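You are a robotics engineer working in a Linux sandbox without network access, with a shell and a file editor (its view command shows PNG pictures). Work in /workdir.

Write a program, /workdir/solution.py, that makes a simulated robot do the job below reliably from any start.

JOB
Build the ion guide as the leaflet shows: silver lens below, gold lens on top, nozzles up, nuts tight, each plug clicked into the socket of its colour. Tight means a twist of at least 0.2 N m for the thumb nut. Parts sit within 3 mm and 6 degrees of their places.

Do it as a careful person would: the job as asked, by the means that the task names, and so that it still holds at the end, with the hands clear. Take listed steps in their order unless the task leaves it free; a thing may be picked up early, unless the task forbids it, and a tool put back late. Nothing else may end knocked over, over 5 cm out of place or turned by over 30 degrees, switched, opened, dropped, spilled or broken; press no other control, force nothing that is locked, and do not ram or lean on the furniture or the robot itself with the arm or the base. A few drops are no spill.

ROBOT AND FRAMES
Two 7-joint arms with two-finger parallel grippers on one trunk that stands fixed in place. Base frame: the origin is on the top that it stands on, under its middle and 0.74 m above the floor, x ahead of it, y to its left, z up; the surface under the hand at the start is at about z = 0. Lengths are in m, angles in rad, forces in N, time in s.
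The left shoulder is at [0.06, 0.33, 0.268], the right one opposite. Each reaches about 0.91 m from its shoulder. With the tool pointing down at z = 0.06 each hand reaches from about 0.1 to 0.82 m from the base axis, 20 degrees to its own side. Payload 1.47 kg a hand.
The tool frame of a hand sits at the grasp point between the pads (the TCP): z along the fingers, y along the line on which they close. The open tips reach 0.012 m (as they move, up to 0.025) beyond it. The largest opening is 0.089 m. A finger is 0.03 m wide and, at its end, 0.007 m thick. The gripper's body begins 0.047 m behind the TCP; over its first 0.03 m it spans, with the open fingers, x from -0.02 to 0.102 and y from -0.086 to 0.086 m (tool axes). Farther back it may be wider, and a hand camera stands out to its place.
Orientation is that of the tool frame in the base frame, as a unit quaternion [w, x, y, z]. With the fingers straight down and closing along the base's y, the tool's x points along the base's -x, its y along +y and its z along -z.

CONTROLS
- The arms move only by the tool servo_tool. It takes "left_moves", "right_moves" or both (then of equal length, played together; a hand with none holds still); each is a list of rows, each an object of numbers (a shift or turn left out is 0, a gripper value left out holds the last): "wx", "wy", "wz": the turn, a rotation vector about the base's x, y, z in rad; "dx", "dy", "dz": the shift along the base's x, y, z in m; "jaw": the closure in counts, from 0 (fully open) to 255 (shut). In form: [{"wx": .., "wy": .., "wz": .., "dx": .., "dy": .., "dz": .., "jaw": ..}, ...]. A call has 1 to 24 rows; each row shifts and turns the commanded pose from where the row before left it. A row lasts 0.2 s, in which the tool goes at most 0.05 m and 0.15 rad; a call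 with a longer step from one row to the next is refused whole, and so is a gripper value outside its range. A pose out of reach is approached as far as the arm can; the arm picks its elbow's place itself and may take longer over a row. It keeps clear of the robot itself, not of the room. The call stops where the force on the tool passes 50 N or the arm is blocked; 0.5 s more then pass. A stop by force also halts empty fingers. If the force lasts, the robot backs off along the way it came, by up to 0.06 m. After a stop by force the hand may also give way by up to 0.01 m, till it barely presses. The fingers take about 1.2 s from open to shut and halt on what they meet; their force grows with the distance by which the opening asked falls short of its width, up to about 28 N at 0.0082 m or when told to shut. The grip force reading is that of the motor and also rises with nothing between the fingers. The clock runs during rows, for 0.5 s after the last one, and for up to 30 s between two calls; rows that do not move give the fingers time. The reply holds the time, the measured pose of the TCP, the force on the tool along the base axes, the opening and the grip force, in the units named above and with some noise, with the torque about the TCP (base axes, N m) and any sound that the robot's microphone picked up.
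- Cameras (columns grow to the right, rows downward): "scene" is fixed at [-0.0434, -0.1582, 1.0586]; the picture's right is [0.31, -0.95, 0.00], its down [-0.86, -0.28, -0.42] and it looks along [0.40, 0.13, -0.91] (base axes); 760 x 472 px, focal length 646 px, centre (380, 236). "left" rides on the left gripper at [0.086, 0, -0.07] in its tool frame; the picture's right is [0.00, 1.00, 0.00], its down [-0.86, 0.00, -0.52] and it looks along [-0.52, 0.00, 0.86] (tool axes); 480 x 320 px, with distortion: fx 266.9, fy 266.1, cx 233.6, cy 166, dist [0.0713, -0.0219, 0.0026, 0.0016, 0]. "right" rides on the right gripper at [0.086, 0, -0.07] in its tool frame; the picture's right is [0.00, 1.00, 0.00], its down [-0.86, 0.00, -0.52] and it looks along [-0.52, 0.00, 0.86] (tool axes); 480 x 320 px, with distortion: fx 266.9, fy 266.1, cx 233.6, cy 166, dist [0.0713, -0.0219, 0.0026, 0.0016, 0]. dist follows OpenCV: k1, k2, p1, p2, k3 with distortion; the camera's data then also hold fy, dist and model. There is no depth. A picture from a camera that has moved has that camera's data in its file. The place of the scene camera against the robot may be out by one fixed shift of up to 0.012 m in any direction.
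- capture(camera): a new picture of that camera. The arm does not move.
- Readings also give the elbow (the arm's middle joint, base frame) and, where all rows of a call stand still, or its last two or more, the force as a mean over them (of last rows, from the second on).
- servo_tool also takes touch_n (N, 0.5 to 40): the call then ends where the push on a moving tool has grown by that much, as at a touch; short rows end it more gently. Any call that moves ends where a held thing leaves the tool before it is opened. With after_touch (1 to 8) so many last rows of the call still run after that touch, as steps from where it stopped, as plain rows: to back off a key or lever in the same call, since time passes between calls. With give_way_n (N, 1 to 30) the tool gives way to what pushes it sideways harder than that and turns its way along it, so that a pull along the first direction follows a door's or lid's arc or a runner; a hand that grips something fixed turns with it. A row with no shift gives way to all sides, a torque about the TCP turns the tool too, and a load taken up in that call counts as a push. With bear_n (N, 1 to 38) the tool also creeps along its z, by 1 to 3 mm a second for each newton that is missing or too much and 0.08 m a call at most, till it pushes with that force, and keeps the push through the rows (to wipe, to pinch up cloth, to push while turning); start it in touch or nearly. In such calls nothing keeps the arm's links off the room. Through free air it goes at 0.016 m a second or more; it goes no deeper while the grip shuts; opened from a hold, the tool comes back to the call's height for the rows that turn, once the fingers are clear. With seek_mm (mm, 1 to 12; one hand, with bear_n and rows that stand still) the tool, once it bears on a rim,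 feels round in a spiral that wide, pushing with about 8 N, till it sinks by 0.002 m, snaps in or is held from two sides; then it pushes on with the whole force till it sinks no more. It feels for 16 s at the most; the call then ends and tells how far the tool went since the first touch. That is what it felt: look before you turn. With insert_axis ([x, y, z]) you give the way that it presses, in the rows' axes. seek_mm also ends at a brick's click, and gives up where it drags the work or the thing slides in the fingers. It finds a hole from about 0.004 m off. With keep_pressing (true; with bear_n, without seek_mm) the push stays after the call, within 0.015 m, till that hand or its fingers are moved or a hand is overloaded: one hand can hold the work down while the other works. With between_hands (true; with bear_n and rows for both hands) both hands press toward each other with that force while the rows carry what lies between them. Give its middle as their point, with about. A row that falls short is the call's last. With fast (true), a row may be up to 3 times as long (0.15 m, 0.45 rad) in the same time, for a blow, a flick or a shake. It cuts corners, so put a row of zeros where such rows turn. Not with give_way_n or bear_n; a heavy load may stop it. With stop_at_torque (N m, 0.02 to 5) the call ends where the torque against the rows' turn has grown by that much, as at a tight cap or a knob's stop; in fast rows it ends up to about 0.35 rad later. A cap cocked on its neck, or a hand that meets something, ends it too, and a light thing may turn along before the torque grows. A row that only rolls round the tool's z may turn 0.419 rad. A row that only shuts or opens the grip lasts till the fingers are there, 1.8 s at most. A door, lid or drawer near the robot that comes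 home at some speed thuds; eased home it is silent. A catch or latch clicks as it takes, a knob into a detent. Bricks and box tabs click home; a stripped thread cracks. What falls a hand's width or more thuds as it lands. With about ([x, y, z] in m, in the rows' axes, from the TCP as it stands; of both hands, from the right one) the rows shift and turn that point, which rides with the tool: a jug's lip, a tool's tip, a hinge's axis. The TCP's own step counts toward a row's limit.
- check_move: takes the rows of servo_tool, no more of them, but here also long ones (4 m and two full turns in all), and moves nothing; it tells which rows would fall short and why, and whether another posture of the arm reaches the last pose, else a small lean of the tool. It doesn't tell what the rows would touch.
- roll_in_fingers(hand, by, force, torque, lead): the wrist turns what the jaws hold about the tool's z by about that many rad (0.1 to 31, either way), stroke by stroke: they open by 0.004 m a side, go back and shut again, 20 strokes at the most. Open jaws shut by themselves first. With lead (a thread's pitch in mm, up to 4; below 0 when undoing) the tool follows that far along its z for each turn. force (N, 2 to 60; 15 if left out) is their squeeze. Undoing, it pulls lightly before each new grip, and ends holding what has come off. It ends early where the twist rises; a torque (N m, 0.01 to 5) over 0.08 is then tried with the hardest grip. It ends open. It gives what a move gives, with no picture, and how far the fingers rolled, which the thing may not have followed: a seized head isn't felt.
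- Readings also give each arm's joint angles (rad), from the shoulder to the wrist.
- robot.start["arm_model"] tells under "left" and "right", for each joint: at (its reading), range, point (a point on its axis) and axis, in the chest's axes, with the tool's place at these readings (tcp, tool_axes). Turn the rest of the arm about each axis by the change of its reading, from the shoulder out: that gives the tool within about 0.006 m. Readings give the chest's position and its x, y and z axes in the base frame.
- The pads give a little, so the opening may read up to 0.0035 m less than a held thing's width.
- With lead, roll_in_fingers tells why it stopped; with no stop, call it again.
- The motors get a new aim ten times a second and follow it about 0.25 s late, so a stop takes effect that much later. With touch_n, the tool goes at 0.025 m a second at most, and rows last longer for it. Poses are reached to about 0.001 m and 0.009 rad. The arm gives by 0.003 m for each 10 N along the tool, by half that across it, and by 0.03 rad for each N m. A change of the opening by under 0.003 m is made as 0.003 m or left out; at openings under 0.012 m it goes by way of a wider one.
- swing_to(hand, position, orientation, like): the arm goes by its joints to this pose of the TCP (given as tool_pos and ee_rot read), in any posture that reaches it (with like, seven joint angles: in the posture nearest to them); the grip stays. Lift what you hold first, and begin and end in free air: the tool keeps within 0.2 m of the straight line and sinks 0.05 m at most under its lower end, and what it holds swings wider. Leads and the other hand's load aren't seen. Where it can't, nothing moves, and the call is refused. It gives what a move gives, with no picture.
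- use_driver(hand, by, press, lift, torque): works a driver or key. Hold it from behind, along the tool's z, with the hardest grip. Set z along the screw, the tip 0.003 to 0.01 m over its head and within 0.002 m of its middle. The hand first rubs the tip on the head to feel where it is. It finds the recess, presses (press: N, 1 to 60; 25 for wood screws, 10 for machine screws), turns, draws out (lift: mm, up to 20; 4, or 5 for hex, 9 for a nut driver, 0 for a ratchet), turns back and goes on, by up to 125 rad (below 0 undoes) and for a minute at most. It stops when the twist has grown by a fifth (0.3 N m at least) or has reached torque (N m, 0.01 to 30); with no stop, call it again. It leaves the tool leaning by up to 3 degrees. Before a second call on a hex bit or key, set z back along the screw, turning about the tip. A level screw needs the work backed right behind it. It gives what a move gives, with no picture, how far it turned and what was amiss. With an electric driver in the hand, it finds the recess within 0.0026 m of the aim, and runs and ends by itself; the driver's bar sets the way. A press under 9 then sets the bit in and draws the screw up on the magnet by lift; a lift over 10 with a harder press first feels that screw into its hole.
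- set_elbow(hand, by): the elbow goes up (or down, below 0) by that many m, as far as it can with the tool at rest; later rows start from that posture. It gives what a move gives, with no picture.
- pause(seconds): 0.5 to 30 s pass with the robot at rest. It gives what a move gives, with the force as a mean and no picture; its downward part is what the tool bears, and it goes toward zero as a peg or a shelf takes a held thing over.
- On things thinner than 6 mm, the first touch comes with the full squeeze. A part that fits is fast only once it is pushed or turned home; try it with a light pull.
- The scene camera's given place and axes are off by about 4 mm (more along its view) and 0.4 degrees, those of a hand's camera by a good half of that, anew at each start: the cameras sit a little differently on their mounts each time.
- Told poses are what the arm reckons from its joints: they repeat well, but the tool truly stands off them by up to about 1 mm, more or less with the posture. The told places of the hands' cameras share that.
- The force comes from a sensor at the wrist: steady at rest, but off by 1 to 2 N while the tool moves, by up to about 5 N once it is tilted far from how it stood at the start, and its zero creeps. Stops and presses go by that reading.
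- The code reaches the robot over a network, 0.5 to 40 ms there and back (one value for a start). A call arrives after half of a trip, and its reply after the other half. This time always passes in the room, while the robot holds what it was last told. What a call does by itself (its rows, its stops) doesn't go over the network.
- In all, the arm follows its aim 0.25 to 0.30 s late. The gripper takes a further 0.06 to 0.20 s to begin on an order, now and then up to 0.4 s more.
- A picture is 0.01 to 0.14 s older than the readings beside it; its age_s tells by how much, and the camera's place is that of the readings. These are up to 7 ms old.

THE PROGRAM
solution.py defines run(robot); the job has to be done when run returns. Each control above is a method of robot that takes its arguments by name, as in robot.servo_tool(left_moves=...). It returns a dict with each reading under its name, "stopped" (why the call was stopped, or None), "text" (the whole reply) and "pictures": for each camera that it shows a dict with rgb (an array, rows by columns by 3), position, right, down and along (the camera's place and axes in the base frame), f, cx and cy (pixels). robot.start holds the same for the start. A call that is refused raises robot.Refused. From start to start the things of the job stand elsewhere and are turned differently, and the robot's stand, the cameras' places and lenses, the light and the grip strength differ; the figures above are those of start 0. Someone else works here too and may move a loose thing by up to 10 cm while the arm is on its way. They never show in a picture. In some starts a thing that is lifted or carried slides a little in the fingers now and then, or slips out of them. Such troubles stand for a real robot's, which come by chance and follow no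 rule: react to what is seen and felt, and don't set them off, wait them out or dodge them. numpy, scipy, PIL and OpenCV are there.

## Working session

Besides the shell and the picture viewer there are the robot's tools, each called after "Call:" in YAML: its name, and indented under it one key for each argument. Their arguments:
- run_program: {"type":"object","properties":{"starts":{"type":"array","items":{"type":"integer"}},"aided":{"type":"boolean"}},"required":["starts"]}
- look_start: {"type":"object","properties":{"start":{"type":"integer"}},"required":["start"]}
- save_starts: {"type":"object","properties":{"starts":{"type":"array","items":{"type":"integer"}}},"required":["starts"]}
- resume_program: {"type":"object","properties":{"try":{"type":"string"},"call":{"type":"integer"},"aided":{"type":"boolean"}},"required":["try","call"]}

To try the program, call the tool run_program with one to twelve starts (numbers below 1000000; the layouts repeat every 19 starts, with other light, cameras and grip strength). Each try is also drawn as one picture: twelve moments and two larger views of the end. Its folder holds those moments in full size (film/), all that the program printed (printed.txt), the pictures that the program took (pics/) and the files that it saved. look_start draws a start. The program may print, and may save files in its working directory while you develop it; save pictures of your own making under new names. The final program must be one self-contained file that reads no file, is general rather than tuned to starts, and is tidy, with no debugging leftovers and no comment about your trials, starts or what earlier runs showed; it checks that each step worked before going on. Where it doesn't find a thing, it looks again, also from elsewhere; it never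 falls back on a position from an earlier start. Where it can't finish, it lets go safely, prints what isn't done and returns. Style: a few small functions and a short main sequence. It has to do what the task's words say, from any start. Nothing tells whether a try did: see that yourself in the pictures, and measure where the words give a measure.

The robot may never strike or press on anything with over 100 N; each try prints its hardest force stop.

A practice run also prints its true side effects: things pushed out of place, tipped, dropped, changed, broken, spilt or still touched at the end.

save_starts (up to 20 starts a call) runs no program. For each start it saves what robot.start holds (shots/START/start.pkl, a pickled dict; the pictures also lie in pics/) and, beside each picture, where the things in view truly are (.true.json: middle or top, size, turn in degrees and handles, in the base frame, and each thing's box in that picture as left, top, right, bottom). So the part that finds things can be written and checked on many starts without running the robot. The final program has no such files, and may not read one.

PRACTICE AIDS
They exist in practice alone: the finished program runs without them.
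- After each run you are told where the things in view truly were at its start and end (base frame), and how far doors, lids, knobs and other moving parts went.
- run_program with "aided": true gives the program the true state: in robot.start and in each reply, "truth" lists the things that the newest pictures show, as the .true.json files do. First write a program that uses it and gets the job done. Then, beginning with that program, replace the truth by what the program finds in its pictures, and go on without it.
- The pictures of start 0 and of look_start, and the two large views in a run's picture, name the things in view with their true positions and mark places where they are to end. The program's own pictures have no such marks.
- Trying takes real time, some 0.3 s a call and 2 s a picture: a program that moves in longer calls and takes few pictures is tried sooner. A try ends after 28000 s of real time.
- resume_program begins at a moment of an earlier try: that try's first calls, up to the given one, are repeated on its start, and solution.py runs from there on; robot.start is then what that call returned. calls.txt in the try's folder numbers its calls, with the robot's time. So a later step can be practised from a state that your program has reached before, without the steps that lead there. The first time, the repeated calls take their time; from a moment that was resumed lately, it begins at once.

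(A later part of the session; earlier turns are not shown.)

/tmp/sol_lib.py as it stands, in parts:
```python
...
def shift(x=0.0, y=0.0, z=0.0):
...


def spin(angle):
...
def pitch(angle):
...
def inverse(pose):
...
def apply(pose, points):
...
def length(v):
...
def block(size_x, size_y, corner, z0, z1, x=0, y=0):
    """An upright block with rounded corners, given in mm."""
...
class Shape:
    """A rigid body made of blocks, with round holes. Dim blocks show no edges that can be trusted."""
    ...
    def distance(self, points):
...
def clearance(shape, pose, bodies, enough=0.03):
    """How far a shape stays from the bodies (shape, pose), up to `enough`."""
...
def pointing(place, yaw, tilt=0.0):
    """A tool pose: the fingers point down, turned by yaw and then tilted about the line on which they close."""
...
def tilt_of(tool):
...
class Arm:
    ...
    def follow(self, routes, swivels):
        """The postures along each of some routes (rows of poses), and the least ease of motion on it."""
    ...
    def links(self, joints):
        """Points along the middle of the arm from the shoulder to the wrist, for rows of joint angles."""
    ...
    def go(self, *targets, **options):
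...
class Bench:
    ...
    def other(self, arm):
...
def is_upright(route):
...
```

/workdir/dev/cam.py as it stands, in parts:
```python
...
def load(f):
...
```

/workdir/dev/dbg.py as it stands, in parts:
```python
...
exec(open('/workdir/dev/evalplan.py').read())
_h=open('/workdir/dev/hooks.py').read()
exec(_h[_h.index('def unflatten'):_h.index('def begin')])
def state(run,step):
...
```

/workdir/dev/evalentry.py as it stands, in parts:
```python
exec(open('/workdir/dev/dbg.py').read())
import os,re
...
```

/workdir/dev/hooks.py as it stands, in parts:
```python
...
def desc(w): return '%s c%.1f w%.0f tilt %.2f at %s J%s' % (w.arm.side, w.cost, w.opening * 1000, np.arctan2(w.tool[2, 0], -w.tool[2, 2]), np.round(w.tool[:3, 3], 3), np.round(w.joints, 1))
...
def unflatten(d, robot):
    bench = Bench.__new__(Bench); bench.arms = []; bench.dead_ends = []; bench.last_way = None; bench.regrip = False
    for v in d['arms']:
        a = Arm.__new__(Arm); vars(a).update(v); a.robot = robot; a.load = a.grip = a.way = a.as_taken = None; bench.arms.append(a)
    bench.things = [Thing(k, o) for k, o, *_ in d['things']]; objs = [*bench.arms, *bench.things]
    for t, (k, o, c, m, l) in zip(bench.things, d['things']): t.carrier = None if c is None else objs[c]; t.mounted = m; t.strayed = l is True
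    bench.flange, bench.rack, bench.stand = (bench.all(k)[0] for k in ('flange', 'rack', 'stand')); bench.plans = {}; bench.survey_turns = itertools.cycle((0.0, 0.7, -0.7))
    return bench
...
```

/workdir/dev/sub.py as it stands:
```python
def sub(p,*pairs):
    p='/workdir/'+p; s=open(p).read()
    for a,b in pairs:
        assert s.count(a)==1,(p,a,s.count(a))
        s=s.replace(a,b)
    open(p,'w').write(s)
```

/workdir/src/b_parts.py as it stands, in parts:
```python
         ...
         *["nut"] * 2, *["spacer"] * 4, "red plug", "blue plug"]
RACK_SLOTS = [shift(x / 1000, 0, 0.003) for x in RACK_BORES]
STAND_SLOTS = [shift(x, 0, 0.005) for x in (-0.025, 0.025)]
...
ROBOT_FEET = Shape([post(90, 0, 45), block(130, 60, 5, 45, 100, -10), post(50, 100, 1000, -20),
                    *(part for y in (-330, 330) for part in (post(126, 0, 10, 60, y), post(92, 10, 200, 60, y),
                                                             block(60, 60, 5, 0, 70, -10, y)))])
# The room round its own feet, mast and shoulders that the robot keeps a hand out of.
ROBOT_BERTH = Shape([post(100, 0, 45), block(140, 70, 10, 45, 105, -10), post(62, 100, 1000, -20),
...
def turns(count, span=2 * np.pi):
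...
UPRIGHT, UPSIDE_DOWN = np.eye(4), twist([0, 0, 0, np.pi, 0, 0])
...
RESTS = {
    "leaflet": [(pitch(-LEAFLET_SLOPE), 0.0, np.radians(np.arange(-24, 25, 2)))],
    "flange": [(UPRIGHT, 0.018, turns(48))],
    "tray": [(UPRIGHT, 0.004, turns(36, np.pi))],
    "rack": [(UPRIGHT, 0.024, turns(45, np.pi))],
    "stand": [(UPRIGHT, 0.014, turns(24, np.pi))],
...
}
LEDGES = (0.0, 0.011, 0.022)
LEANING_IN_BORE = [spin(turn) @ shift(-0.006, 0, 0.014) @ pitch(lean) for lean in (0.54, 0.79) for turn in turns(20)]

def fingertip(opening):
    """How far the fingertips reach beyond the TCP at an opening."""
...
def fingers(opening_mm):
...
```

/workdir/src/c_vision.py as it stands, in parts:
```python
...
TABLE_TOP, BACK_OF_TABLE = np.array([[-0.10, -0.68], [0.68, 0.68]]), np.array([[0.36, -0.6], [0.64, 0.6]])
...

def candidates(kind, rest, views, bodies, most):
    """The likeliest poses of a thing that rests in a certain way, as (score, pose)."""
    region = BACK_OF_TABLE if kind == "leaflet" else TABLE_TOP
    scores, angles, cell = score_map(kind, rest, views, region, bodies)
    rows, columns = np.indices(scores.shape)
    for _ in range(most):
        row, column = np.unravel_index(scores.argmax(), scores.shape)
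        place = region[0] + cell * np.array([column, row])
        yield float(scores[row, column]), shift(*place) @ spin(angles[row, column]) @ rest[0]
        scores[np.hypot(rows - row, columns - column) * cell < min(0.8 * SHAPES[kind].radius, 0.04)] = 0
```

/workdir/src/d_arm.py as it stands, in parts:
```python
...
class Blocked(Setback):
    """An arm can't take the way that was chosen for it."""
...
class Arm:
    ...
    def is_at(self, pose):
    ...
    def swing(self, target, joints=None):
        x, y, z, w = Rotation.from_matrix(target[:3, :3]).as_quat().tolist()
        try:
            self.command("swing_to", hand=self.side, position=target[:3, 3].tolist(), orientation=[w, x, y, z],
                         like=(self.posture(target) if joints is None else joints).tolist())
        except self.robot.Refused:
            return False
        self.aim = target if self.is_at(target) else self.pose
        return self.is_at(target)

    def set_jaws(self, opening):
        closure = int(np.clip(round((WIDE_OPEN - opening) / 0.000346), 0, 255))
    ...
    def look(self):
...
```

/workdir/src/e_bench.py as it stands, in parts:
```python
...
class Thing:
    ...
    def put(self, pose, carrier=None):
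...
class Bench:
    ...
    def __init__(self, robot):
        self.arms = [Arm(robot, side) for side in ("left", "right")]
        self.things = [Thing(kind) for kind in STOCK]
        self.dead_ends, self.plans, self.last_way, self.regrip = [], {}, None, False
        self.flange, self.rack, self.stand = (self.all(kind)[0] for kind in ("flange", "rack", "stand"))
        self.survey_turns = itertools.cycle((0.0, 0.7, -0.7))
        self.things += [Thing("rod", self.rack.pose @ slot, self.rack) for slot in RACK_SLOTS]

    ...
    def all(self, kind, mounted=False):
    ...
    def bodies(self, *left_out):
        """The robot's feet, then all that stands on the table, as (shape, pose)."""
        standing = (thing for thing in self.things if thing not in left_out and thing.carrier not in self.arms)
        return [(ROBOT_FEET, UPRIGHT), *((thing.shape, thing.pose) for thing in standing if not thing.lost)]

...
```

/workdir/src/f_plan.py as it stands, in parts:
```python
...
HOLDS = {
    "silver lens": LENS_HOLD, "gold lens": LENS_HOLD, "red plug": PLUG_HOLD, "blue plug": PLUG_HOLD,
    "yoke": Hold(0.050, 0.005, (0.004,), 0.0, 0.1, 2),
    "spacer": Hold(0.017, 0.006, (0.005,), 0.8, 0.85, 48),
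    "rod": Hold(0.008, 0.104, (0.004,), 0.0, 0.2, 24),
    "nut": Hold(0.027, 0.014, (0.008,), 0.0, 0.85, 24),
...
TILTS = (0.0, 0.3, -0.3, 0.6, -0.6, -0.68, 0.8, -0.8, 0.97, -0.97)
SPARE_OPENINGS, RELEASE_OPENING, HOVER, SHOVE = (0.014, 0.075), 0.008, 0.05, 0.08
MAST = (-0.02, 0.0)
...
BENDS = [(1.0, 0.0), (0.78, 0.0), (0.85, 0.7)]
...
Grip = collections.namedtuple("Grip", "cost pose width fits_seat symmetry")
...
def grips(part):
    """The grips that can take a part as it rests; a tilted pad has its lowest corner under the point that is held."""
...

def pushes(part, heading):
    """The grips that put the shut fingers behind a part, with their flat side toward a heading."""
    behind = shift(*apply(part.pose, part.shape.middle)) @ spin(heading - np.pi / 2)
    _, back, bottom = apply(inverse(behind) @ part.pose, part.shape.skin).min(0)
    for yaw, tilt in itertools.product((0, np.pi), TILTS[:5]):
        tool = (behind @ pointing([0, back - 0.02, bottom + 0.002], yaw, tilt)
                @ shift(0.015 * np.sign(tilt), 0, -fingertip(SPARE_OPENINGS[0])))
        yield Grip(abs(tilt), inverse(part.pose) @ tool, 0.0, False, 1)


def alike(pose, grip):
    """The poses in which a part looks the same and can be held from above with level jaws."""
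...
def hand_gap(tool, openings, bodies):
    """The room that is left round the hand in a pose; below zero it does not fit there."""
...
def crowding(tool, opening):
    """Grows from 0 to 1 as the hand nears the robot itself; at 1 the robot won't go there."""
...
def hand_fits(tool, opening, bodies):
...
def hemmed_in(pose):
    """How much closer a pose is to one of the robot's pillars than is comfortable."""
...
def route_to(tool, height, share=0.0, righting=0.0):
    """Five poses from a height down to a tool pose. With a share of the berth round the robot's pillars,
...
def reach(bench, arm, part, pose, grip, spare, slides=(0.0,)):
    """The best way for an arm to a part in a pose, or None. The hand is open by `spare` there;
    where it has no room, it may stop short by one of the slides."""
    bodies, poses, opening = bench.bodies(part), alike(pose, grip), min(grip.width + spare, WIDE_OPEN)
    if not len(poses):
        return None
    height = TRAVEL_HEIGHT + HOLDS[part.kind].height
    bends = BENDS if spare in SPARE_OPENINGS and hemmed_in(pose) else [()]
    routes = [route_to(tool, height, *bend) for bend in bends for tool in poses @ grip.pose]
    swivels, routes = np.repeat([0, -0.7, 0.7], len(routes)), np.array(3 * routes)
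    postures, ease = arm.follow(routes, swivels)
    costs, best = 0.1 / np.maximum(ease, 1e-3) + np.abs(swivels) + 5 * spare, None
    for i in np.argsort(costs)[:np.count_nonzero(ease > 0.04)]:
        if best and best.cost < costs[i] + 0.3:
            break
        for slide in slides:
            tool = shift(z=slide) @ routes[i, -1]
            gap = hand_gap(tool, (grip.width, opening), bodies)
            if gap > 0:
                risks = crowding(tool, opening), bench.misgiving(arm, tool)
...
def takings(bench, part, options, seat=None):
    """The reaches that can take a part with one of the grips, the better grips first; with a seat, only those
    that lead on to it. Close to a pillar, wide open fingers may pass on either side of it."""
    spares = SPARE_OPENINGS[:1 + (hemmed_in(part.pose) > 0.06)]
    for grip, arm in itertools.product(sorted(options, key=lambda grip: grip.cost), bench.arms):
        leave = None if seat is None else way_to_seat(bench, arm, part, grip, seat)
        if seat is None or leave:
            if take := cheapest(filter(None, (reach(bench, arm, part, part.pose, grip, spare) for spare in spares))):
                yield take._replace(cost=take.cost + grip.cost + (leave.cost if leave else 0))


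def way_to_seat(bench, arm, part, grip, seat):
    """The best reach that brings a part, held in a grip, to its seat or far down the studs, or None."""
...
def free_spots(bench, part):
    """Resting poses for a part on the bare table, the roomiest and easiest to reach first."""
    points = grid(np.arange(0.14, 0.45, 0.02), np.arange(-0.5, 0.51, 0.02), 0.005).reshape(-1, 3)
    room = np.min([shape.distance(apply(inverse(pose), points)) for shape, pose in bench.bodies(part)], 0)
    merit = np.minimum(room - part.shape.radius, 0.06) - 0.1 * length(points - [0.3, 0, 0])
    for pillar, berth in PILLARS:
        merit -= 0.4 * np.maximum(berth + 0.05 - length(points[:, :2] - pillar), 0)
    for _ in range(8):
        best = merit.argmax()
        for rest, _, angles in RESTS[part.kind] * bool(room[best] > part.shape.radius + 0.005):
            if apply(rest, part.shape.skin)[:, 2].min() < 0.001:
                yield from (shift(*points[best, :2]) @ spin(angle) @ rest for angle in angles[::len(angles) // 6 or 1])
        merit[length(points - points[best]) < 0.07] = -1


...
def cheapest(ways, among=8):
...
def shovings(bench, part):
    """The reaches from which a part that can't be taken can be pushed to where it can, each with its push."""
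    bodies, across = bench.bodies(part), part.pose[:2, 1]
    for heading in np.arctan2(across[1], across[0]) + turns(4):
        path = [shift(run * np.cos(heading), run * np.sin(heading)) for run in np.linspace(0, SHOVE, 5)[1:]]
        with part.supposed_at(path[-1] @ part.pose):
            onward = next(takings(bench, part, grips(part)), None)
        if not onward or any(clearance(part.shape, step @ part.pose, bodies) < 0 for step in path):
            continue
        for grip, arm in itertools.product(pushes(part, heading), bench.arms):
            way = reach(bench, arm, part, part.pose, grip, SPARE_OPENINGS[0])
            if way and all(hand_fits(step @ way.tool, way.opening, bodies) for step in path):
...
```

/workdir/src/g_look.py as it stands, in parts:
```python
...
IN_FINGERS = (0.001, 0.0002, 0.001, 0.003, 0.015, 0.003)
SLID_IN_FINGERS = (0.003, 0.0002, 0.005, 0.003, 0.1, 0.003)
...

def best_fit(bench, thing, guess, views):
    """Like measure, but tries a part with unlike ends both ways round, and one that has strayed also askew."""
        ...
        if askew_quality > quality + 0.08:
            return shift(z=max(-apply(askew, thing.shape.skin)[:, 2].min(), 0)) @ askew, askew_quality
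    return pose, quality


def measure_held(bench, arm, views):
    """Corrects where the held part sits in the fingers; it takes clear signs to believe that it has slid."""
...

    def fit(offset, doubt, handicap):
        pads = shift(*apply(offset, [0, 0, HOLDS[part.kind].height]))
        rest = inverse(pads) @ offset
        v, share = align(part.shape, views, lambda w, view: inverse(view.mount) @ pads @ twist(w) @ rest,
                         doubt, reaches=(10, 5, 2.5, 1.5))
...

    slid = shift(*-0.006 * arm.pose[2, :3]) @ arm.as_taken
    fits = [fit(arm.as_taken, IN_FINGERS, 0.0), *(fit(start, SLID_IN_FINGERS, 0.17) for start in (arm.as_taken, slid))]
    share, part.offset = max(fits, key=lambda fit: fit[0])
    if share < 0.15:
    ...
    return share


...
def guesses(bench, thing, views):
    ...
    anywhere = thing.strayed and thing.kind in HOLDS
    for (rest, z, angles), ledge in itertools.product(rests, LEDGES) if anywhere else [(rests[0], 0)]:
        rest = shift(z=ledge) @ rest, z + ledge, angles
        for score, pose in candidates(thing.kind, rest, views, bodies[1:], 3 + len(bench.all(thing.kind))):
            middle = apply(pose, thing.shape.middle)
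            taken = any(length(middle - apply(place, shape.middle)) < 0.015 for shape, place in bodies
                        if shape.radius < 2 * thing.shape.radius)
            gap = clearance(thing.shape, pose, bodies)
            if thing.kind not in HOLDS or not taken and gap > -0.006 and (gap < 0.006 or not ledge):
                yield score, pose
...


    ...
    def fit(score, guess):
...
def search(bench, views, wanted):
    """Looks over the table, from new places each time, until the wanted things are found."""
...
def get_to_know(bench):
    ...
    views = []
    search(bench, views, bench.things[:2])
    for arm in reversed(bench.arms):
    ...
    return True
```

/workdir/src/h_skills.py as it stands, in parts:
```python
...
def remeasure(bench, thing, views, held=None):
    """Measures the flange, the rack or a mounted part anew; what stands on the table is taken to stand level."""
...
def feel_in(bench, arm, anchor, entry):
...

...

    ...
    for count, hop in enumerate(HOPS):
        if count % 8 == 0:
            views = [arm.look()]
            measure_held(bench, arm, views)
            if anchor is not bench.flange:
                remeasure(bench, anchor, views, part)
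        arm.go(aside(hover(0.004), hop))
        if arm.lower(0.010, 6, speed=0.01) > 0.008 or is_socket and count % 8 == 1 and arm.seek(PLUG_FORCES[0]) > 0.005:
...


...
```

```bash
cd /workdir; cat > /tmp/e.py <<'E'
exec(open('/workdir/dev/sub.py').read())
sub('src/b_parts.py',
 ("# The room round its own feet,", "# The wall behind the table, from the leaflet's foot.\nWALL = Shape([block(400, 1600, 1, 0, 800, 395)])\n# The room round its own feet,"),
 ("LEDGES = (0.0, 0.011, 0.022)\n", "# The heights on which a fallen part may lie: on the table or a low thing, and on the plates of the stack.\nLEDGES, STACK_LEDGES = (0.0, 0.011, 0.022), (0.044, 0.144, 0.160)\n"))
sub('src/e_bench.py',
 ('''        self.flange, self.rack, self.stand = (self.all(kind)[0] for kind in ("flange", "rack", "stand"))''',
  '''        self.leaflet, self.flange, self.rack, self.stand = (self.all(kind)[0] for kind in FIXTURES)'''),
 ('''        """The robot's feet, then all that stands on the table, as (shape, pose)."""''','''        """The robot's feet, then the wall and all that stands on the table, as (shape, pose)."""'''),
 ('''        return [(ROBOT_FEET, UPRIGHT), *((thing.shape, thing.pose) for thing in standing if not thing.lost)]''',
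  '''        return [(ROBOT_FEET, UPRIGHT), (WALL, shift(*self.leaflet.pose[:3, 3])),
                *((thing.shape, thing.pose) for thing in standing if not thing.lost)]'''))
sub('src/b_parts.py',
 ('RACK_SLOTS = [shift','FIXTURES = ("leaflet", "flange", "rack", "stand")\nRACK_SLOTS = [shift'))
sub('src/d_arm.py',
 ("""            return False
        self.aim = target if self.is_at(target) else self.pose
""","""            return False
        self.aim = target if self.is_at(target) else self.pose
        if self.stopped:
            raise Blocked(f"the {self.side} arm met something")
"""))
sub('src/c_vision.py',
 ('''def candidates(kind, rest, views, bodies, most):
    """The likeliest poses of a thing that rests in a certain way, as (score, pose)."""
    region = BACK_OF_TABLE if kind == "leaflet" else TABLE_TOP
''','''def candidates(kind, rest, views, region, bodies, most):
    """The likeliest poses in a region of a thing that rests in a certain way, as (score, pose)."""
'''))
sub('src/g_look.py',
 ('''def best_fit(bench, thing, guess, views):''','''def settled(shape, pose, bodies):
    """A pose, raised or lowered by a few mm if the shape then rests on the table or on the bodies."""
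    trials = [shift(z=rise) @ pose for rise in np.arange(-0.007, 0.008, 0.001)]
    free = [min(apply(trial, shape.skin)[:, 2].min(), clearance(shape, trial, bodies)) > -0.0005 for trial in trials]
    return next((trial for trial, below, here in zip(trials[1:], free, free[1:]) if here and not below), pose)


def best_fit(bench, thing, guess, views):'''),
 ('''            return shift(z=max(-apply(askew, thing.shape.skin)[:, 2].min(), 0)) @ askew, askew_quality''',
  '''            return settled(thing.shape, askew, bench.bodies(thing)), askew_quality'''),
 ('''    def fit(offset, doubt, handicap):
        pads = shift(*apply(offset, [0, 0, HOLDS[part.kind].height]))
        rest = inverse(pads) @ offset
''','''    def fit(offset, doubt, handicap=0.0, swing=0.0):
        pads = shift(*apply(offset, [0, 0, HOLDS[part.kind].height]))
        rest = pitch(swing) @ inverse(pads) @ offset
'''),
 ('''    fits = [fit(arm.as_taken, IN_FINGERS, 0.0), *(fit(start, SLID_IN_FINGERS, 0.17) for start in (arm.as_taken, slid))]
''','''    fits = [fit(arm.as_taken, IN_FINGERS), fit(part.offset, IN_FINGERS), fit(slid, SLID_IN_FINGERS, 0.17),
            *(fit(arm.as_taken, SLID_IN_FINGERS, 0.17, swing) for swing in (0, 0.14, -0.14))]
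'''),
 ('''    for (rest, z, angles), ledge in itertools.product(rests, LEDGES) if anywhere else [(rests[0], 0)]:
        rest = shift(z=ledge) @ rest, z + ledge, angles
        for score, pose in candidates(thing.kind, rest, views, bodies[1:], 3 + len(bench.all(thing.kind))):
            middle = apply(pose, thing.shape.middle)
''','''    for (rest, z, angles), ledge in itertools.product(rests, LEDGES + STACK_LEDGES) if anywhere else [(rests[0], 0)]:
        rest = shift(z=ledge) @ rest, z + ledge, angles
        region = (BACK_OF_TABLE if thing is bench.leaflet else TABLE_TOP if ledge in LEDGES
                  else bench.flange.pose[:2, 3] + [[-0.14], [0.14]])
        for score, pose in candidates(thing.kind, rest, views, region, bodies[1:], 3 + len(bench.all(thing.kind))):
            pose = settled(thing.shape, pose, bodies) if ledge else pose
            middle = apply(pose, thing.shape.middle)
'''),
 ("(gap < 0.006 or not ledge)","(gap < 0.002 or not ledge)"),
 ("    search(bench, views, bench.things[:2])","    search(bench, views, [bench.leaflet, bench.flange])"))
sub('src/h_skills.py',
 ('''        if count % 8 == 0:
            views = [arm.look()]
            measure_held(bench, arm, views)
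            if anchor is not bench.flange:
                remeasure(bench, anchor, views, part)
''','''        if count % 8 == 0 or part.kind == "rod":
            views = [arm.look()]
            measure_held(bench, arm, views)
            if anchor is not bench.flange and count % 8 == 0:
                remeasure(bench, anchor, views, part)
'''))
sub('src/f_plan.py',
 ("np.arange(-0.5, 0.51, 0.02), 0.005)","np.arange(-0.36, 0.37, 0.02), 0.005)"))
sub('dev/hooks.py',("    bench.flange, bench.rack, bench.stand = (bench.all(k)[0] for k in ('flange', 'rack', 'stand'));","    bench.leaflet, bench.flange, bench.rack, bench.stand = (bench.all(k)[0] for k in FIXTURES);"))
E
python /tmp/e.py; grep -n '"table"' src/*; cat > dev/mc.py <<'E'
# mc.py SEED N MINGAP : random placements of loose parts; can the planner get them?
exec(open('/workdir/dev/dbg.py').read())
seed,N,mingap=int(sys.argv[1]),int(sys.argv[2]),float(sys.argv[3]); rng=np.random.default_rng(seed); LAY=pickle.load(open('/workdir/dev/layouts.pkl','rb'))
def sample_case(rng):
    i=int(rng.integers(19)); b=unflatten(pickle.load(open(LAY[i],'rb')),None); kind=rng.choice(['red plug','red plug','spacer','spacer','nut','yoke','yoke']); p=b.all(kind)[0]; bodies=b.bodies(p)
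    while 1:
        pose=shift(rng.uniform(0,.57),rng.uniform(-.45,.45))@spin(rng.uniform(0,6.283))@RESTS[kind][0][0]
        g=clearance(p.shape,pose,bodies,.1); L=apply(inverse(b.leaflet.pose),apply(pose,p.shape.skin))
        if g>mingap and not ((L[:,2]<0)&(abs(L[:,1])<.21+mingap)).any() and g<.07: break
    p.put(pose); return i,b,p,g
def judge(b,p):
    if next(takings(b,p,grips(p)),None): return 'take'
    return 'shove' if next(shovings(b,p),None) else 'NONE'
if __name__=='x' and N:
  for k in range(N):
    i,b,p,g=sample_case(rng); t0=time.time(); r=judge(b,p)
    near=sorted((round(1000*clearance(p.shape,p.pose,[(t.shape,t.pose)],.2)),t.kind) for t in b.things if t is not p)[:3]
    print(seed,k,'L%d'%i,p.kind,r,np.round(apply(p.pose,p.shape.middle)[:2],3),'gap %.0f'%(g*1000),near if r!='take' else '','%.0fs'%(time.time()-t0),flush=True)
E
(OMP_NUM_THREADS=1 timeout 540 python dev/mc.py 1 150 0.018 > /tmp/mc1.txt 2>&1 &  OMP_NUM_THREADS=1 timeout 540 python dev/mc.py 2 150 0.018 > /tmp/mc2.txt 2>&1; wait); cat /tmp/mc[12].txt | wc -l; grep -hv " take " /tmp/mc[12].txt
```

```text
src/b_parts.py:49:    "dark": [(-4.0, -0.1, -0.12), (-0.38, 0.16, 0.14)], "table": [(-0.5, -0.035, -0.035), (0.25, 0.035, 0.035)],
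300
1 52 L3 red plug NONE [ 0.161 -0.358] gap 34 [(67, 'blue plug'), (105, 'stand'), (129, 'nut')] 33s
1 91 L6 yoke shove [ 0.126 -0.022] gap 39 [(39, 'yoke'), (56, 'flange'), (166, 'stand')] 11s
2 56 L16 yoke shove [ 0.076 -0.221] gap 21 [(43, 'red plug'), (81, 'flange'), (97, 'nut')] 22s
```

```bash
cd /workdir; cat > /tmp/e.py <<'E'
exec(open('/workdir/dev/sub.py').read())
sub('src/b_parts.py',(''', "table": [(-0.5, -0.035, -0.035), (0.25, 0.035, 0.035)],''',','))
sub('src/f_plan.py',
 ("SPARE_OPENINGS, RELEASE_OPENING, HOVER, SHOVE = (0.014, 0.075), 0.008, 0.05, 0.08",
  "# How much wider than a part the fingers open, to take it (as a rule, in a tight spot, round a pillar) and to let go.\nSPARE, TIGHT_SPARE, WIDE_SPARE, RELEASE_OPENING = 0.014, 0.007, 0.075, 0.008\nHOVER, SHOVE = 0.05, 0.08"),
 ('''def pushes(part, heading):
    """The grips that put the shut fingers behind a part, with their flat side toward a heading."""
    behind = shift(*apply(part.pose, part.shape.middle)) @ spin(heading - np.pi / 2)
    _, back, bottom = apply(inverse(behind) @ part.pose, part.shape.skin).min(0)
    for yaw, tilt in itertools.product((0, np.pi), TILTS[:5]):
        tool = (behind @ pointing([0, back - 0.02, bottom + 0.002], yaw, tilt)
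                @ shift(0.015 * np.sign(tilt), 0, -fingertip(SPARE_OPENINGS[0])))
        yield Grip(abs(tilt), inverse(part.pose) @ tool, 0.0, False, 1)
''','''def pushes(part, heading):
    """The grips that put the shut fingers behind a part, with their side or their lowest edge toward a heading."""
    behind = shift(*apply(part.pose, part.shape.middle)) @ spin(heading)
    back, _, bottom = apply(inverse(behind) @ part.pose, part.shape.skin).min(0)
    for yaw, tilt in itertools.product(turns(4), TILTS[:5]):
        if np.cos(yaw) * tilt < 0.1:
            tool = (behind @ pointing([back - 0.02, 0, bottom + 0.002], yaw, tilt)
                    @ shift(0.015 * np.sign(tilt), 0, -fingertip(0)))
            yield Grip(abs(tilt), inverse(part.pose) @ tool, 0.0, False, 1)
'''),
 ("bends = BENDS if spare in SPARE_OPENINGS and hemmed_in(pose) else [()]","bends = BENDS if spare != RELEASE_OPENING and hemmed_in(pose) else [()]"),
 ('''    spares = SPARE_OPENINGS[:1 + (hemmed_in(part.pose) > 0.06)]
    for grip, arm in itertools.product(sorted(options, key=lambda grip: grip.cost), bench.arms):
        leave = None if seat is None else way_to_seat(bench, arm, part, grip, seat)
        if seat is None or leave:
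            if take := cheapest(filter(None, (reach(bench, arm, part, part.pose, grip, spare) for spare in spares))):
''','''    spares = [SPARE, *[WIDE_SPARE] * int(hemmed_in(part.pose) > 0.06), *[TIGHT_SPARE] * part.strayed]
    for grip, arm in itertools.product(sorted(options, key=lambda grip: grip.cost), bench.arms):
        leave = None if seat is None else way_to_seat(bench, arm, part, grip, seat)
        if seat is None or leave:
            if take := cheapest(filter(None, (reach(bench, arm, part, part.pose, grip, spare) for spare in spares))):
'''),
 ("np.abs(swivels) + 5 * spare, None","np.abs(swivels) + 5 * spare + (spare == TIGHT_SPARE), None"),
 ("turns(4):\n        path","turns(8 if part.shape.radius < 0.03 else 4):\n        path"),
 ("way = reach(bench, arm, part, part.pose, grip, SPARE_OPENINGS[0])","way = reach(bench, arm, part, part.pose, grip, 0.0)"))
E
python /tmp/e.py; cat > /tmp/t.py <<'E'
import sys; sys.argv=['',1,0,.018]
exec(open('/workdir/dev/mc.py').read())
def show(b,p):
    p.strayed=True; t0=time.time(); print([desc(w) for w in itertools.islice(takings(b,p,grips(p)),2)],'%.0fs'%(time.time()-t0)); t0=time.time()
    S=sorted(shovings(b,p),key=lambda c:c[0].cost); print(len(S),[(desc(w),m[:2,3]) for w,m in S[:2]],'%.0fs'%(time.time()-t0))
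    return S
b=state('028_start112',0); p=b.all('red plug')[0]; S=show(b,p)
for w,m in S[:30]: 
    P=apply(w.tool,fingers(0).skin); low=P[P[:,2]<P[:,2].min()+.001]; h=m[:3,3]/.08; c=apply(p.pose,p.shape.middle)
    print('tilt %.1f'%tilt_of(w.tool),'head',h[:2],'xaxis.h %.2f'%(w.tool[:3,0]@h),'lowest along',((low-c)@h).min().round(3),((low-c)@h).max().round(3),'lean along %.2f'%(-w.tool[:3,2]@h), 'gap',clearance(fingers(0),w.tool,[(p.shape,p.pose)]).round(4))
for k in range(92):
    i,b,p,g=sample_case(rng)
    if k in(52,91): show(b,p)
E
python /tmp/t.py
```

```text
['right c5.0 w38 tilt 0.30 seat-tilt 0.30 fits False at [ 0.465 -0.336  0.029] J[ 0.1 -0.1 -0.3  1.9  0.2  1.5 -2.4]', 'right c5.0 w38 tilt -0.30 seat-tilt -0.30 fits False at [ 0.465 -0.336  0.029] J[-0.2 -0.1  0.   1.9  0.2  1.6  0.7]'] 5s
6 [('right c3.7 w0 tilt -0.00 seat-tilt -1.57 fits False at [ 0.468 -0.301  0.027] J[-0.1 -0.2  0.1  2.1  0.   1.3  1.7]', array([-0.0059, -0.0798])), ('right c3.7 w0 tilt -0.00 seat-tilt 1.57 fits False at [ 0.468 -0.301  0.027] J[ 0.2 -0.2 -0.1  2.1 -0.   1.3 -1.4]', array([-0.0059, -0.0798]))] 44s
tilt -0.0 head [-0.0734 -0.9973] xaxis.h 1.00 lowest along -0.051 -0.021 lean along 0.00 gap 0.005
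tilt -0.0 head [-0.0734 -0.9973] xaxis.h -1.00 lowest along -0.051 -0.021 lean along -0.00 gap 0.005
tilt 0.3 head [-0.0734 -0.9973] xaxis.h 0.96 lowest along -0.036 -0.034 lean along -0.30 gap -0.0027
tilt -0.3 head [-0.0734 -0.9973] xaxis.h -0.96 lowest along -0.036 -0.034 lean along -0.30 gap -0.0027
tilt -0.6 head [-0.0734 -0.9973] xaxis.h -0.83 lowest along -0.036 -0.035 lean along -0.56 gap 0.0043
tilt 0.6 head [-0.0734 -0.9973] xaxis.h 0.83 lowest along -0.036 -0.035 lean along -0.56 gap 0.0043
[] 16s
0 [] 56s
[] 5s
9 [('right c4.2 w0 tilt -0.30 seat-tilt -0.30 fits False at [0.124 0.055 0.03 ] J[ 1.2 -0.2  0.1  2.1  0.3  1.3  1.2]', array([-0.0049, -0.0799])), ('left c4.2 w0 tilt -0.30 seat-tilt -0.30 fits False at [0.124 0.055 0.03 ] J[ 1.  -0.6  0.1  2.4  0.3  1.5  1. ]', array([-0.0049, -0.0799]))] 17s
```

```bash
cd /workdir; sed -i 's/if np.cos(yaw) \* tilt < 0.1:/if np.cos(yaw) * tilt > -0.1:/' src/f_plan.py; cat > /tmp/t.py <<'E'
import sys; sys.argv=['',1,0,.018]
exec(open('/workdir/dev/mc.py').read())
for k in range(53): i,b,p,g=sample_case(rng)
print(p.pose); bodies=b.bodies(p)
def info(g,sp):
  for pose in alike(p.pose,g):
    tool=pose@g.pose; op=g.width+sp; gap=hand_gap(tool,(g.width,op),bodies); cr=crowding(tool,op)
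    if gap>0 and cr<1.15:
        routes=np.array([route_to(tool,.3,*bd) for bd in BENDS]*3); E=[a.follow(routes,np.repeat([0,-.7,.7],3))[1].max() for a in b.arms]
        print('w%.3f tilt %.2f x-axis %s gap %.1f crowd %.2f'%(g.width,tilt_of(tool),np.round(tool[:3,0],2),gap*1000,cr),np.round(E,3),[[hand_fits(t,op,bodies) for t in r[:-1]] for r in routes[:3]])
for g in grips(p): info(g,.014)
across=p.pose[:2,1]
for h in np.arctan2(across[1], across[0]) + turns(8):
    print('head',np.round([np.cos(h),np.sin(h)],2))
    for g in pushes(p,h): info(g,0)
E
python /tmp/t.py | cut -c1-200
```

```text
[[-0.      0.9956  0.0934  0.1598]
 [-0.     -0.0934  0.9956 -0.374 ]
 [ 1.      0.      0.      0.007 ]
 [ 0.      0.      0.      1.    ]]
w0.031 tilt 0.80 x-axis [-0.69  0.07  0.72] gap 22.8 crowd 0.64 [0.    0.089] [[np.True_, np.True_, np.True_, np.True_], [np.True_, np.True_, np.True_, np.True_], [np.True_, np.False_, np.True_, np.Tr
w0.031 tilt 0.97 x-axis [-0.56  0.05  0.82] gap 8.0 crowd 0.56 [0.    0.089] [[np.True_, np.True_, np.True_, np.True_], [np.True_, np.True_, np.True_, np.True_], [np.True_, np.False_, np.True_, np.Tru
w0.031 tilt -0.30 x-axis [ 0.95 -0.09 -0.3 ] gap 17.1 crowd 0.80 [0. 0.] [[np.True_, np.True_, np.True_, np.True_], [np.True_, np.True_, np.True_, np.True_], [np.True_, np.True_, np.True_, np.False_]]
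head [ 1.   -0.09]
head [0.77 0.64]
w0.000 tilt -0.60 x-axis [ 0.53 -0.64 -0.56] gap 7.9 crowd 1.12 [0.  0.1] [[np.True_, np.True_, np.True_, np.True_], [np.True_, np.True_, np.True_, np.True_], [np.True_, np.True_, np.True_, np.True_]]
head [0.09 1.  ]
w0.000 tilt -0.30 x-axis [ 0.95 -0.09 -0.3 ] gap 16.4 crowd 0.82 [0. 0.] [[np.True_, np.True_, np.True_, np.False_], [np.True_, np.True_, np.True_, np.False_], [np.True_, np.True_, np.True_, np.False_
w0.000 tilt 0.60 x-axis [-0.82  0.08  0.56] gap 8.9 crowd 0.87 [0.    0.085] [[np.True_, np.True_, np.True_, np.False_], [np.True_, np.False_, np.True_, np.False_], [np.True_, np.False_, np.True_, np.
head [-0.64  0.77]
w0.000 tilt -0.30 x-axis [ 0.74  0.61 -0.3 ] gap 21.5 crowd 0.72 [0. 0.] [[np.True_, np.True_, np.True_, np.False_], [np.True_, np.True_, np.True_, np.False_], [np.True_, np.True_, np.True_, np.False_
w0.000 tilt -0.60 x-axis [ 0.64  0.53 -0.56] gap 0.0 crowd 0.37 [0.052 0.102] [[np.True_, np.True_, np.False_, np.True_], [np.True_, np.True_, np.True_, np.True_], [np.True_, np.True_, np.True_, np.Tr
w0.000 tilt 0.30 x-axis [-0.74 -0.61  0.3 ] gap 26.0 crowd 0.72 [0. 0.] [[np.True_, np.True_, np.True_, np.False_], [np.True_, np.True_, np.True_, np.False_], [np.True_, np.True_, np.True_, np.False_]
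w0.000 tilt 0.60 x-axis [-0.64 -0.53  0.56] gap 26.0 crowd 0.42 [0.052 0.078] [[np.True_, np.True_, np.True_, np.True_], [np.True_, np.True_, np.True_, np.True_], [np.True_, np.True_, np.True_, np.Tru
head [-1.    0.09]
w0.000 tilt 0.30 x-axis [0.09 0.95 0.3 ] gap 26.0 crowd 1.00 [0. 0.] [[np.True_, np.True_, np.True_, np.False_], [np.True_, np.True_, np.True_, np.False_], [np.True_, np.True_, np.True_, np.False_]]
w0.000 tilt 0.60 x-axis [0.08 0.82 0.56] gap 26.0 crowd 0.61 [0. 0.] [[np.True_, np.True_, np.True_, np.True_], [np.True_, np.True_, np.True_, np.True_], [np.True_, np.True_, np.True_, np.True_]]
w0.000 tilt -0.60 x-axis [ 0.08  0.82 -0.56] gap 16.2 crowd 0.70 [0.079 0.   ] [[np.True_, np.True_, np.True_, np.False_], [np.True_, np.True_, np.True_, np.False_], [np.True_, np.True_, np.True_, np.
w0.000 tilt -0.30 x-axis [-0.09 -0.95 -0.3 ] gap 26.0 crowd 1.00 [0. 0.] [[np.True_, np.True_, np.True_, np.False_], [np.True_, np.True_, np.True_, np.False_], [np.True_, np.True_, np.True_, np.False_
w0.000 tilt 0.60 x-axis [-0.08 -0.82  0.56] gap 26.0 crowd 0.70 [0.083 0.   ] [[np.True_, np.True_, np.True_, np.True_], [np.True_, np.True_, np.True_, np.True_], [np.True_, np.True_, np.True_, np.Fal
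w0.000 tilt -0.60 x-axis [-0.08 -0.82 -0.56] gap 26.0 crowd 0.62 [0.    0.062] [[np.True_, np.True_, np.True_, np.True_], [np.True_, np.True_, np.True_, np.True_], [np.True_, np.True_, np.True_, np.Fa
head [-0.77 -0.64]
w0.000 tilt 0.30 x-axis [-0.61  0.74  0.3 ] gap 26.0 crowd 0.66 [0. 0.] [[np.True_, np.True_, np.True_, np.False_], [np.True_, np.False_, np.True_, np.False_], [np.True_, np.True_, np.True_, np.False_
w0.000 tilt 0.60 x-axis [-0.53  0.64  0.56] gap 26.0 crowd 0.44 [0.    0.081] [[np.True_, np.True_, np.True_, np.True_], [np.True_, np.True_, np.True_, np.True_], [np.True_, np.False_, np.True_, np.Fa
w0.000 tilt -0.30 x-axis [ 0.61 -0.74 -0.3 ] gap 18.1 crowd 0.70 [0. 0.] [[np.True_, np.True_, np.True_, np.False_], [np.True_, np.True_, np.True_, np.False_], [np.True_, np.True_, np.True_, np.False_
w0.000 tilt -0.60 x-axis [ 0.53 -0.64 -0.56] gap 6.7 crowd 0.25 [0.    0.112] [[np.True_, np.True_, np.True_, np.True_], [np.True_, np.True_, np.True_, np.True_], [np.True_, np.True_, np.True_, np.Tru
head [-0.09 -1.  ]
w0.000 tilt -0.30 x-axis [ 0.95 -0.09 -0.3 ] gap 12.2 crowd 0.92 [0. 0.] [[np.True_, np.True_, np.False_, np.False_], [np.True_, np.True_, np.True_, np.False_], [np.True_, np.True_, np.True_, np.False
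w0.000 tilt -0.60 x-axis [ 0.82 -0.08 -0.56] gap 0.0 crowd 0.63 [0.    0.112] [[np.True_, np.True_, np.False_, np.True_], [np.True_, np.True_, np.True_, np.True_], [np.True_, np.True_, np.True_, np.Tr
head [ 0.64 -0.77]
w0.000 tilt -0.60 x-axis [ 0.64  0.53 -0.56] gap 1.4 crowd 1.10 [0.087 0.064] [[np.True_, np.True_, np.True_, np.True_], [np.True_, np.True_, np.True_, np.True_], [np.True_, np.True_, np.True_, np.Fal
```

```bash
cd /workdir; cat > /tmp/t.py <<'E'
import sys; sys.argv=['',1,0,.018]
exec(open('/workdir/dev/mc.py').read())
for k in range(53): i,b,p,g=sample_case(rng)
_w=way_is_free
def way_is_free(bench, part, way, postures, bodies):
    points, tools = way.arm.links(postures), [*way.route[:-1], *map(halfway, way.route, way.route[1:])]
    carried = [] if is_upright(way.route) else tools @ inverse(way.grip.pose)
    print(desc(way),'z %.3f'%points[:,2].min(),'other %.2f'%length(points[:, None] - bench.other(way.arm).parked_links).min(),'bodies %.3f'%min(shape.distance(apply(inverse(pose), points)).min() for shape, pose in bodies[1:]),[int(hand_fits(tool, way.opening, bodies)) for tool in tools],[int(clearance(part.shape, pose, bodies) > 0) for pose in carried])
    return _w(bench,part,way,postures,bodies)
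list(takings(b,p,grips(p)))
E
python /tmp/t.py | cut -c1-250 | head -30
```

```text
right c3.2 w45 tilt 0.80 seat-tilt 1.68 fits False at [ 0.169 -0.358  0.029] J[-1.2 -1.2  0.6  2.5  0.3  1.9  2.3] z 0.243 other 0.34 bodies 0.146 [1, 0, 1, 1, 0, 0, 1, 1] [1, 1, 1, 1, 1, 1, 1, 1]
right c3.3 w88 tilt 0.80 seat-tilt 1.68 fits False at [ 0.169 -0.358  0.029] J[-1.2 -1.2  0.6  2.5  0.3  1.9  2.3] z 0.243 other 0.34 bodies 0.146 [1, 0, 1, 1, 0, 0, 1, 1] [1, 1, 1, 1, 1, 1, 1, 1]
right c3.0 w45 tilt 0.97 seat-tilt 1.85 fits False at [ 0.173 -0.359  0.027] J[-1.2 -1.1  0.6  2.4  0.3  1.9  2.3] z 0.218 other 0.35 bodies 0.111 [1, 0, 1, 1, 0, 0, 1, 1] [1, 1, 1, 1, 1, 1, 1, 1]
right c2.9 w88 tilt 0.97 seat-tilt 1.85 fits False at [ 0.173 -0.359  0.027] J[-1.2 -1.1  0.6  2.4  0.3  1.9  2.3] z 0.218 other 0.35 bodies 0.111 [1, 0, 1, 1, 0, 0, 1, 1] [1, 1, 1, 1, 1, 1, 1, 1]
```

```bash
cd /workdir && wc -l src/* && ls runs | tail -30 && ls dev
```

```text
  163 src/a_geometry.py
  123 src/b_parts.py
  209 src/c_vision.py
  202 src/d_arm.py
   95 src/e_bench.py
  258 src/f_plan.py
  172 src/g_look.py
  231 src/h_skills.py
  135 src/i_main.py
 1588 total
026_start64
026_start65
026_start66
026_start67
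026_start68
026_start69
026_start70
026_start71
026_start72
026_start92
027_start78
027_start80
027_start84
027_start86
027_start90
027_start91
027_start93
027_start94
028_start105
028_start107
028_start108
028_start109
028_start110
028_start112
028_start113
028_start95
028_start96
028_start97
028_start98
028_start99
allplan.sh
base0.py
brief.py
build.py
cam.py
dbg.py
ev.py
evalentry.py
evalheld.py
evalplan.py
evalrod.py
evalsurvey.py
hooks.py
kin.py
layouts.pkl
lib.py
m1.png
m2.png
m3.png
mc.py
mont.py
moved.py
resume.py
sub.py
t1.py
t2.py
x_check.py
x_guard.py
x_near.py
x_seek.py
```

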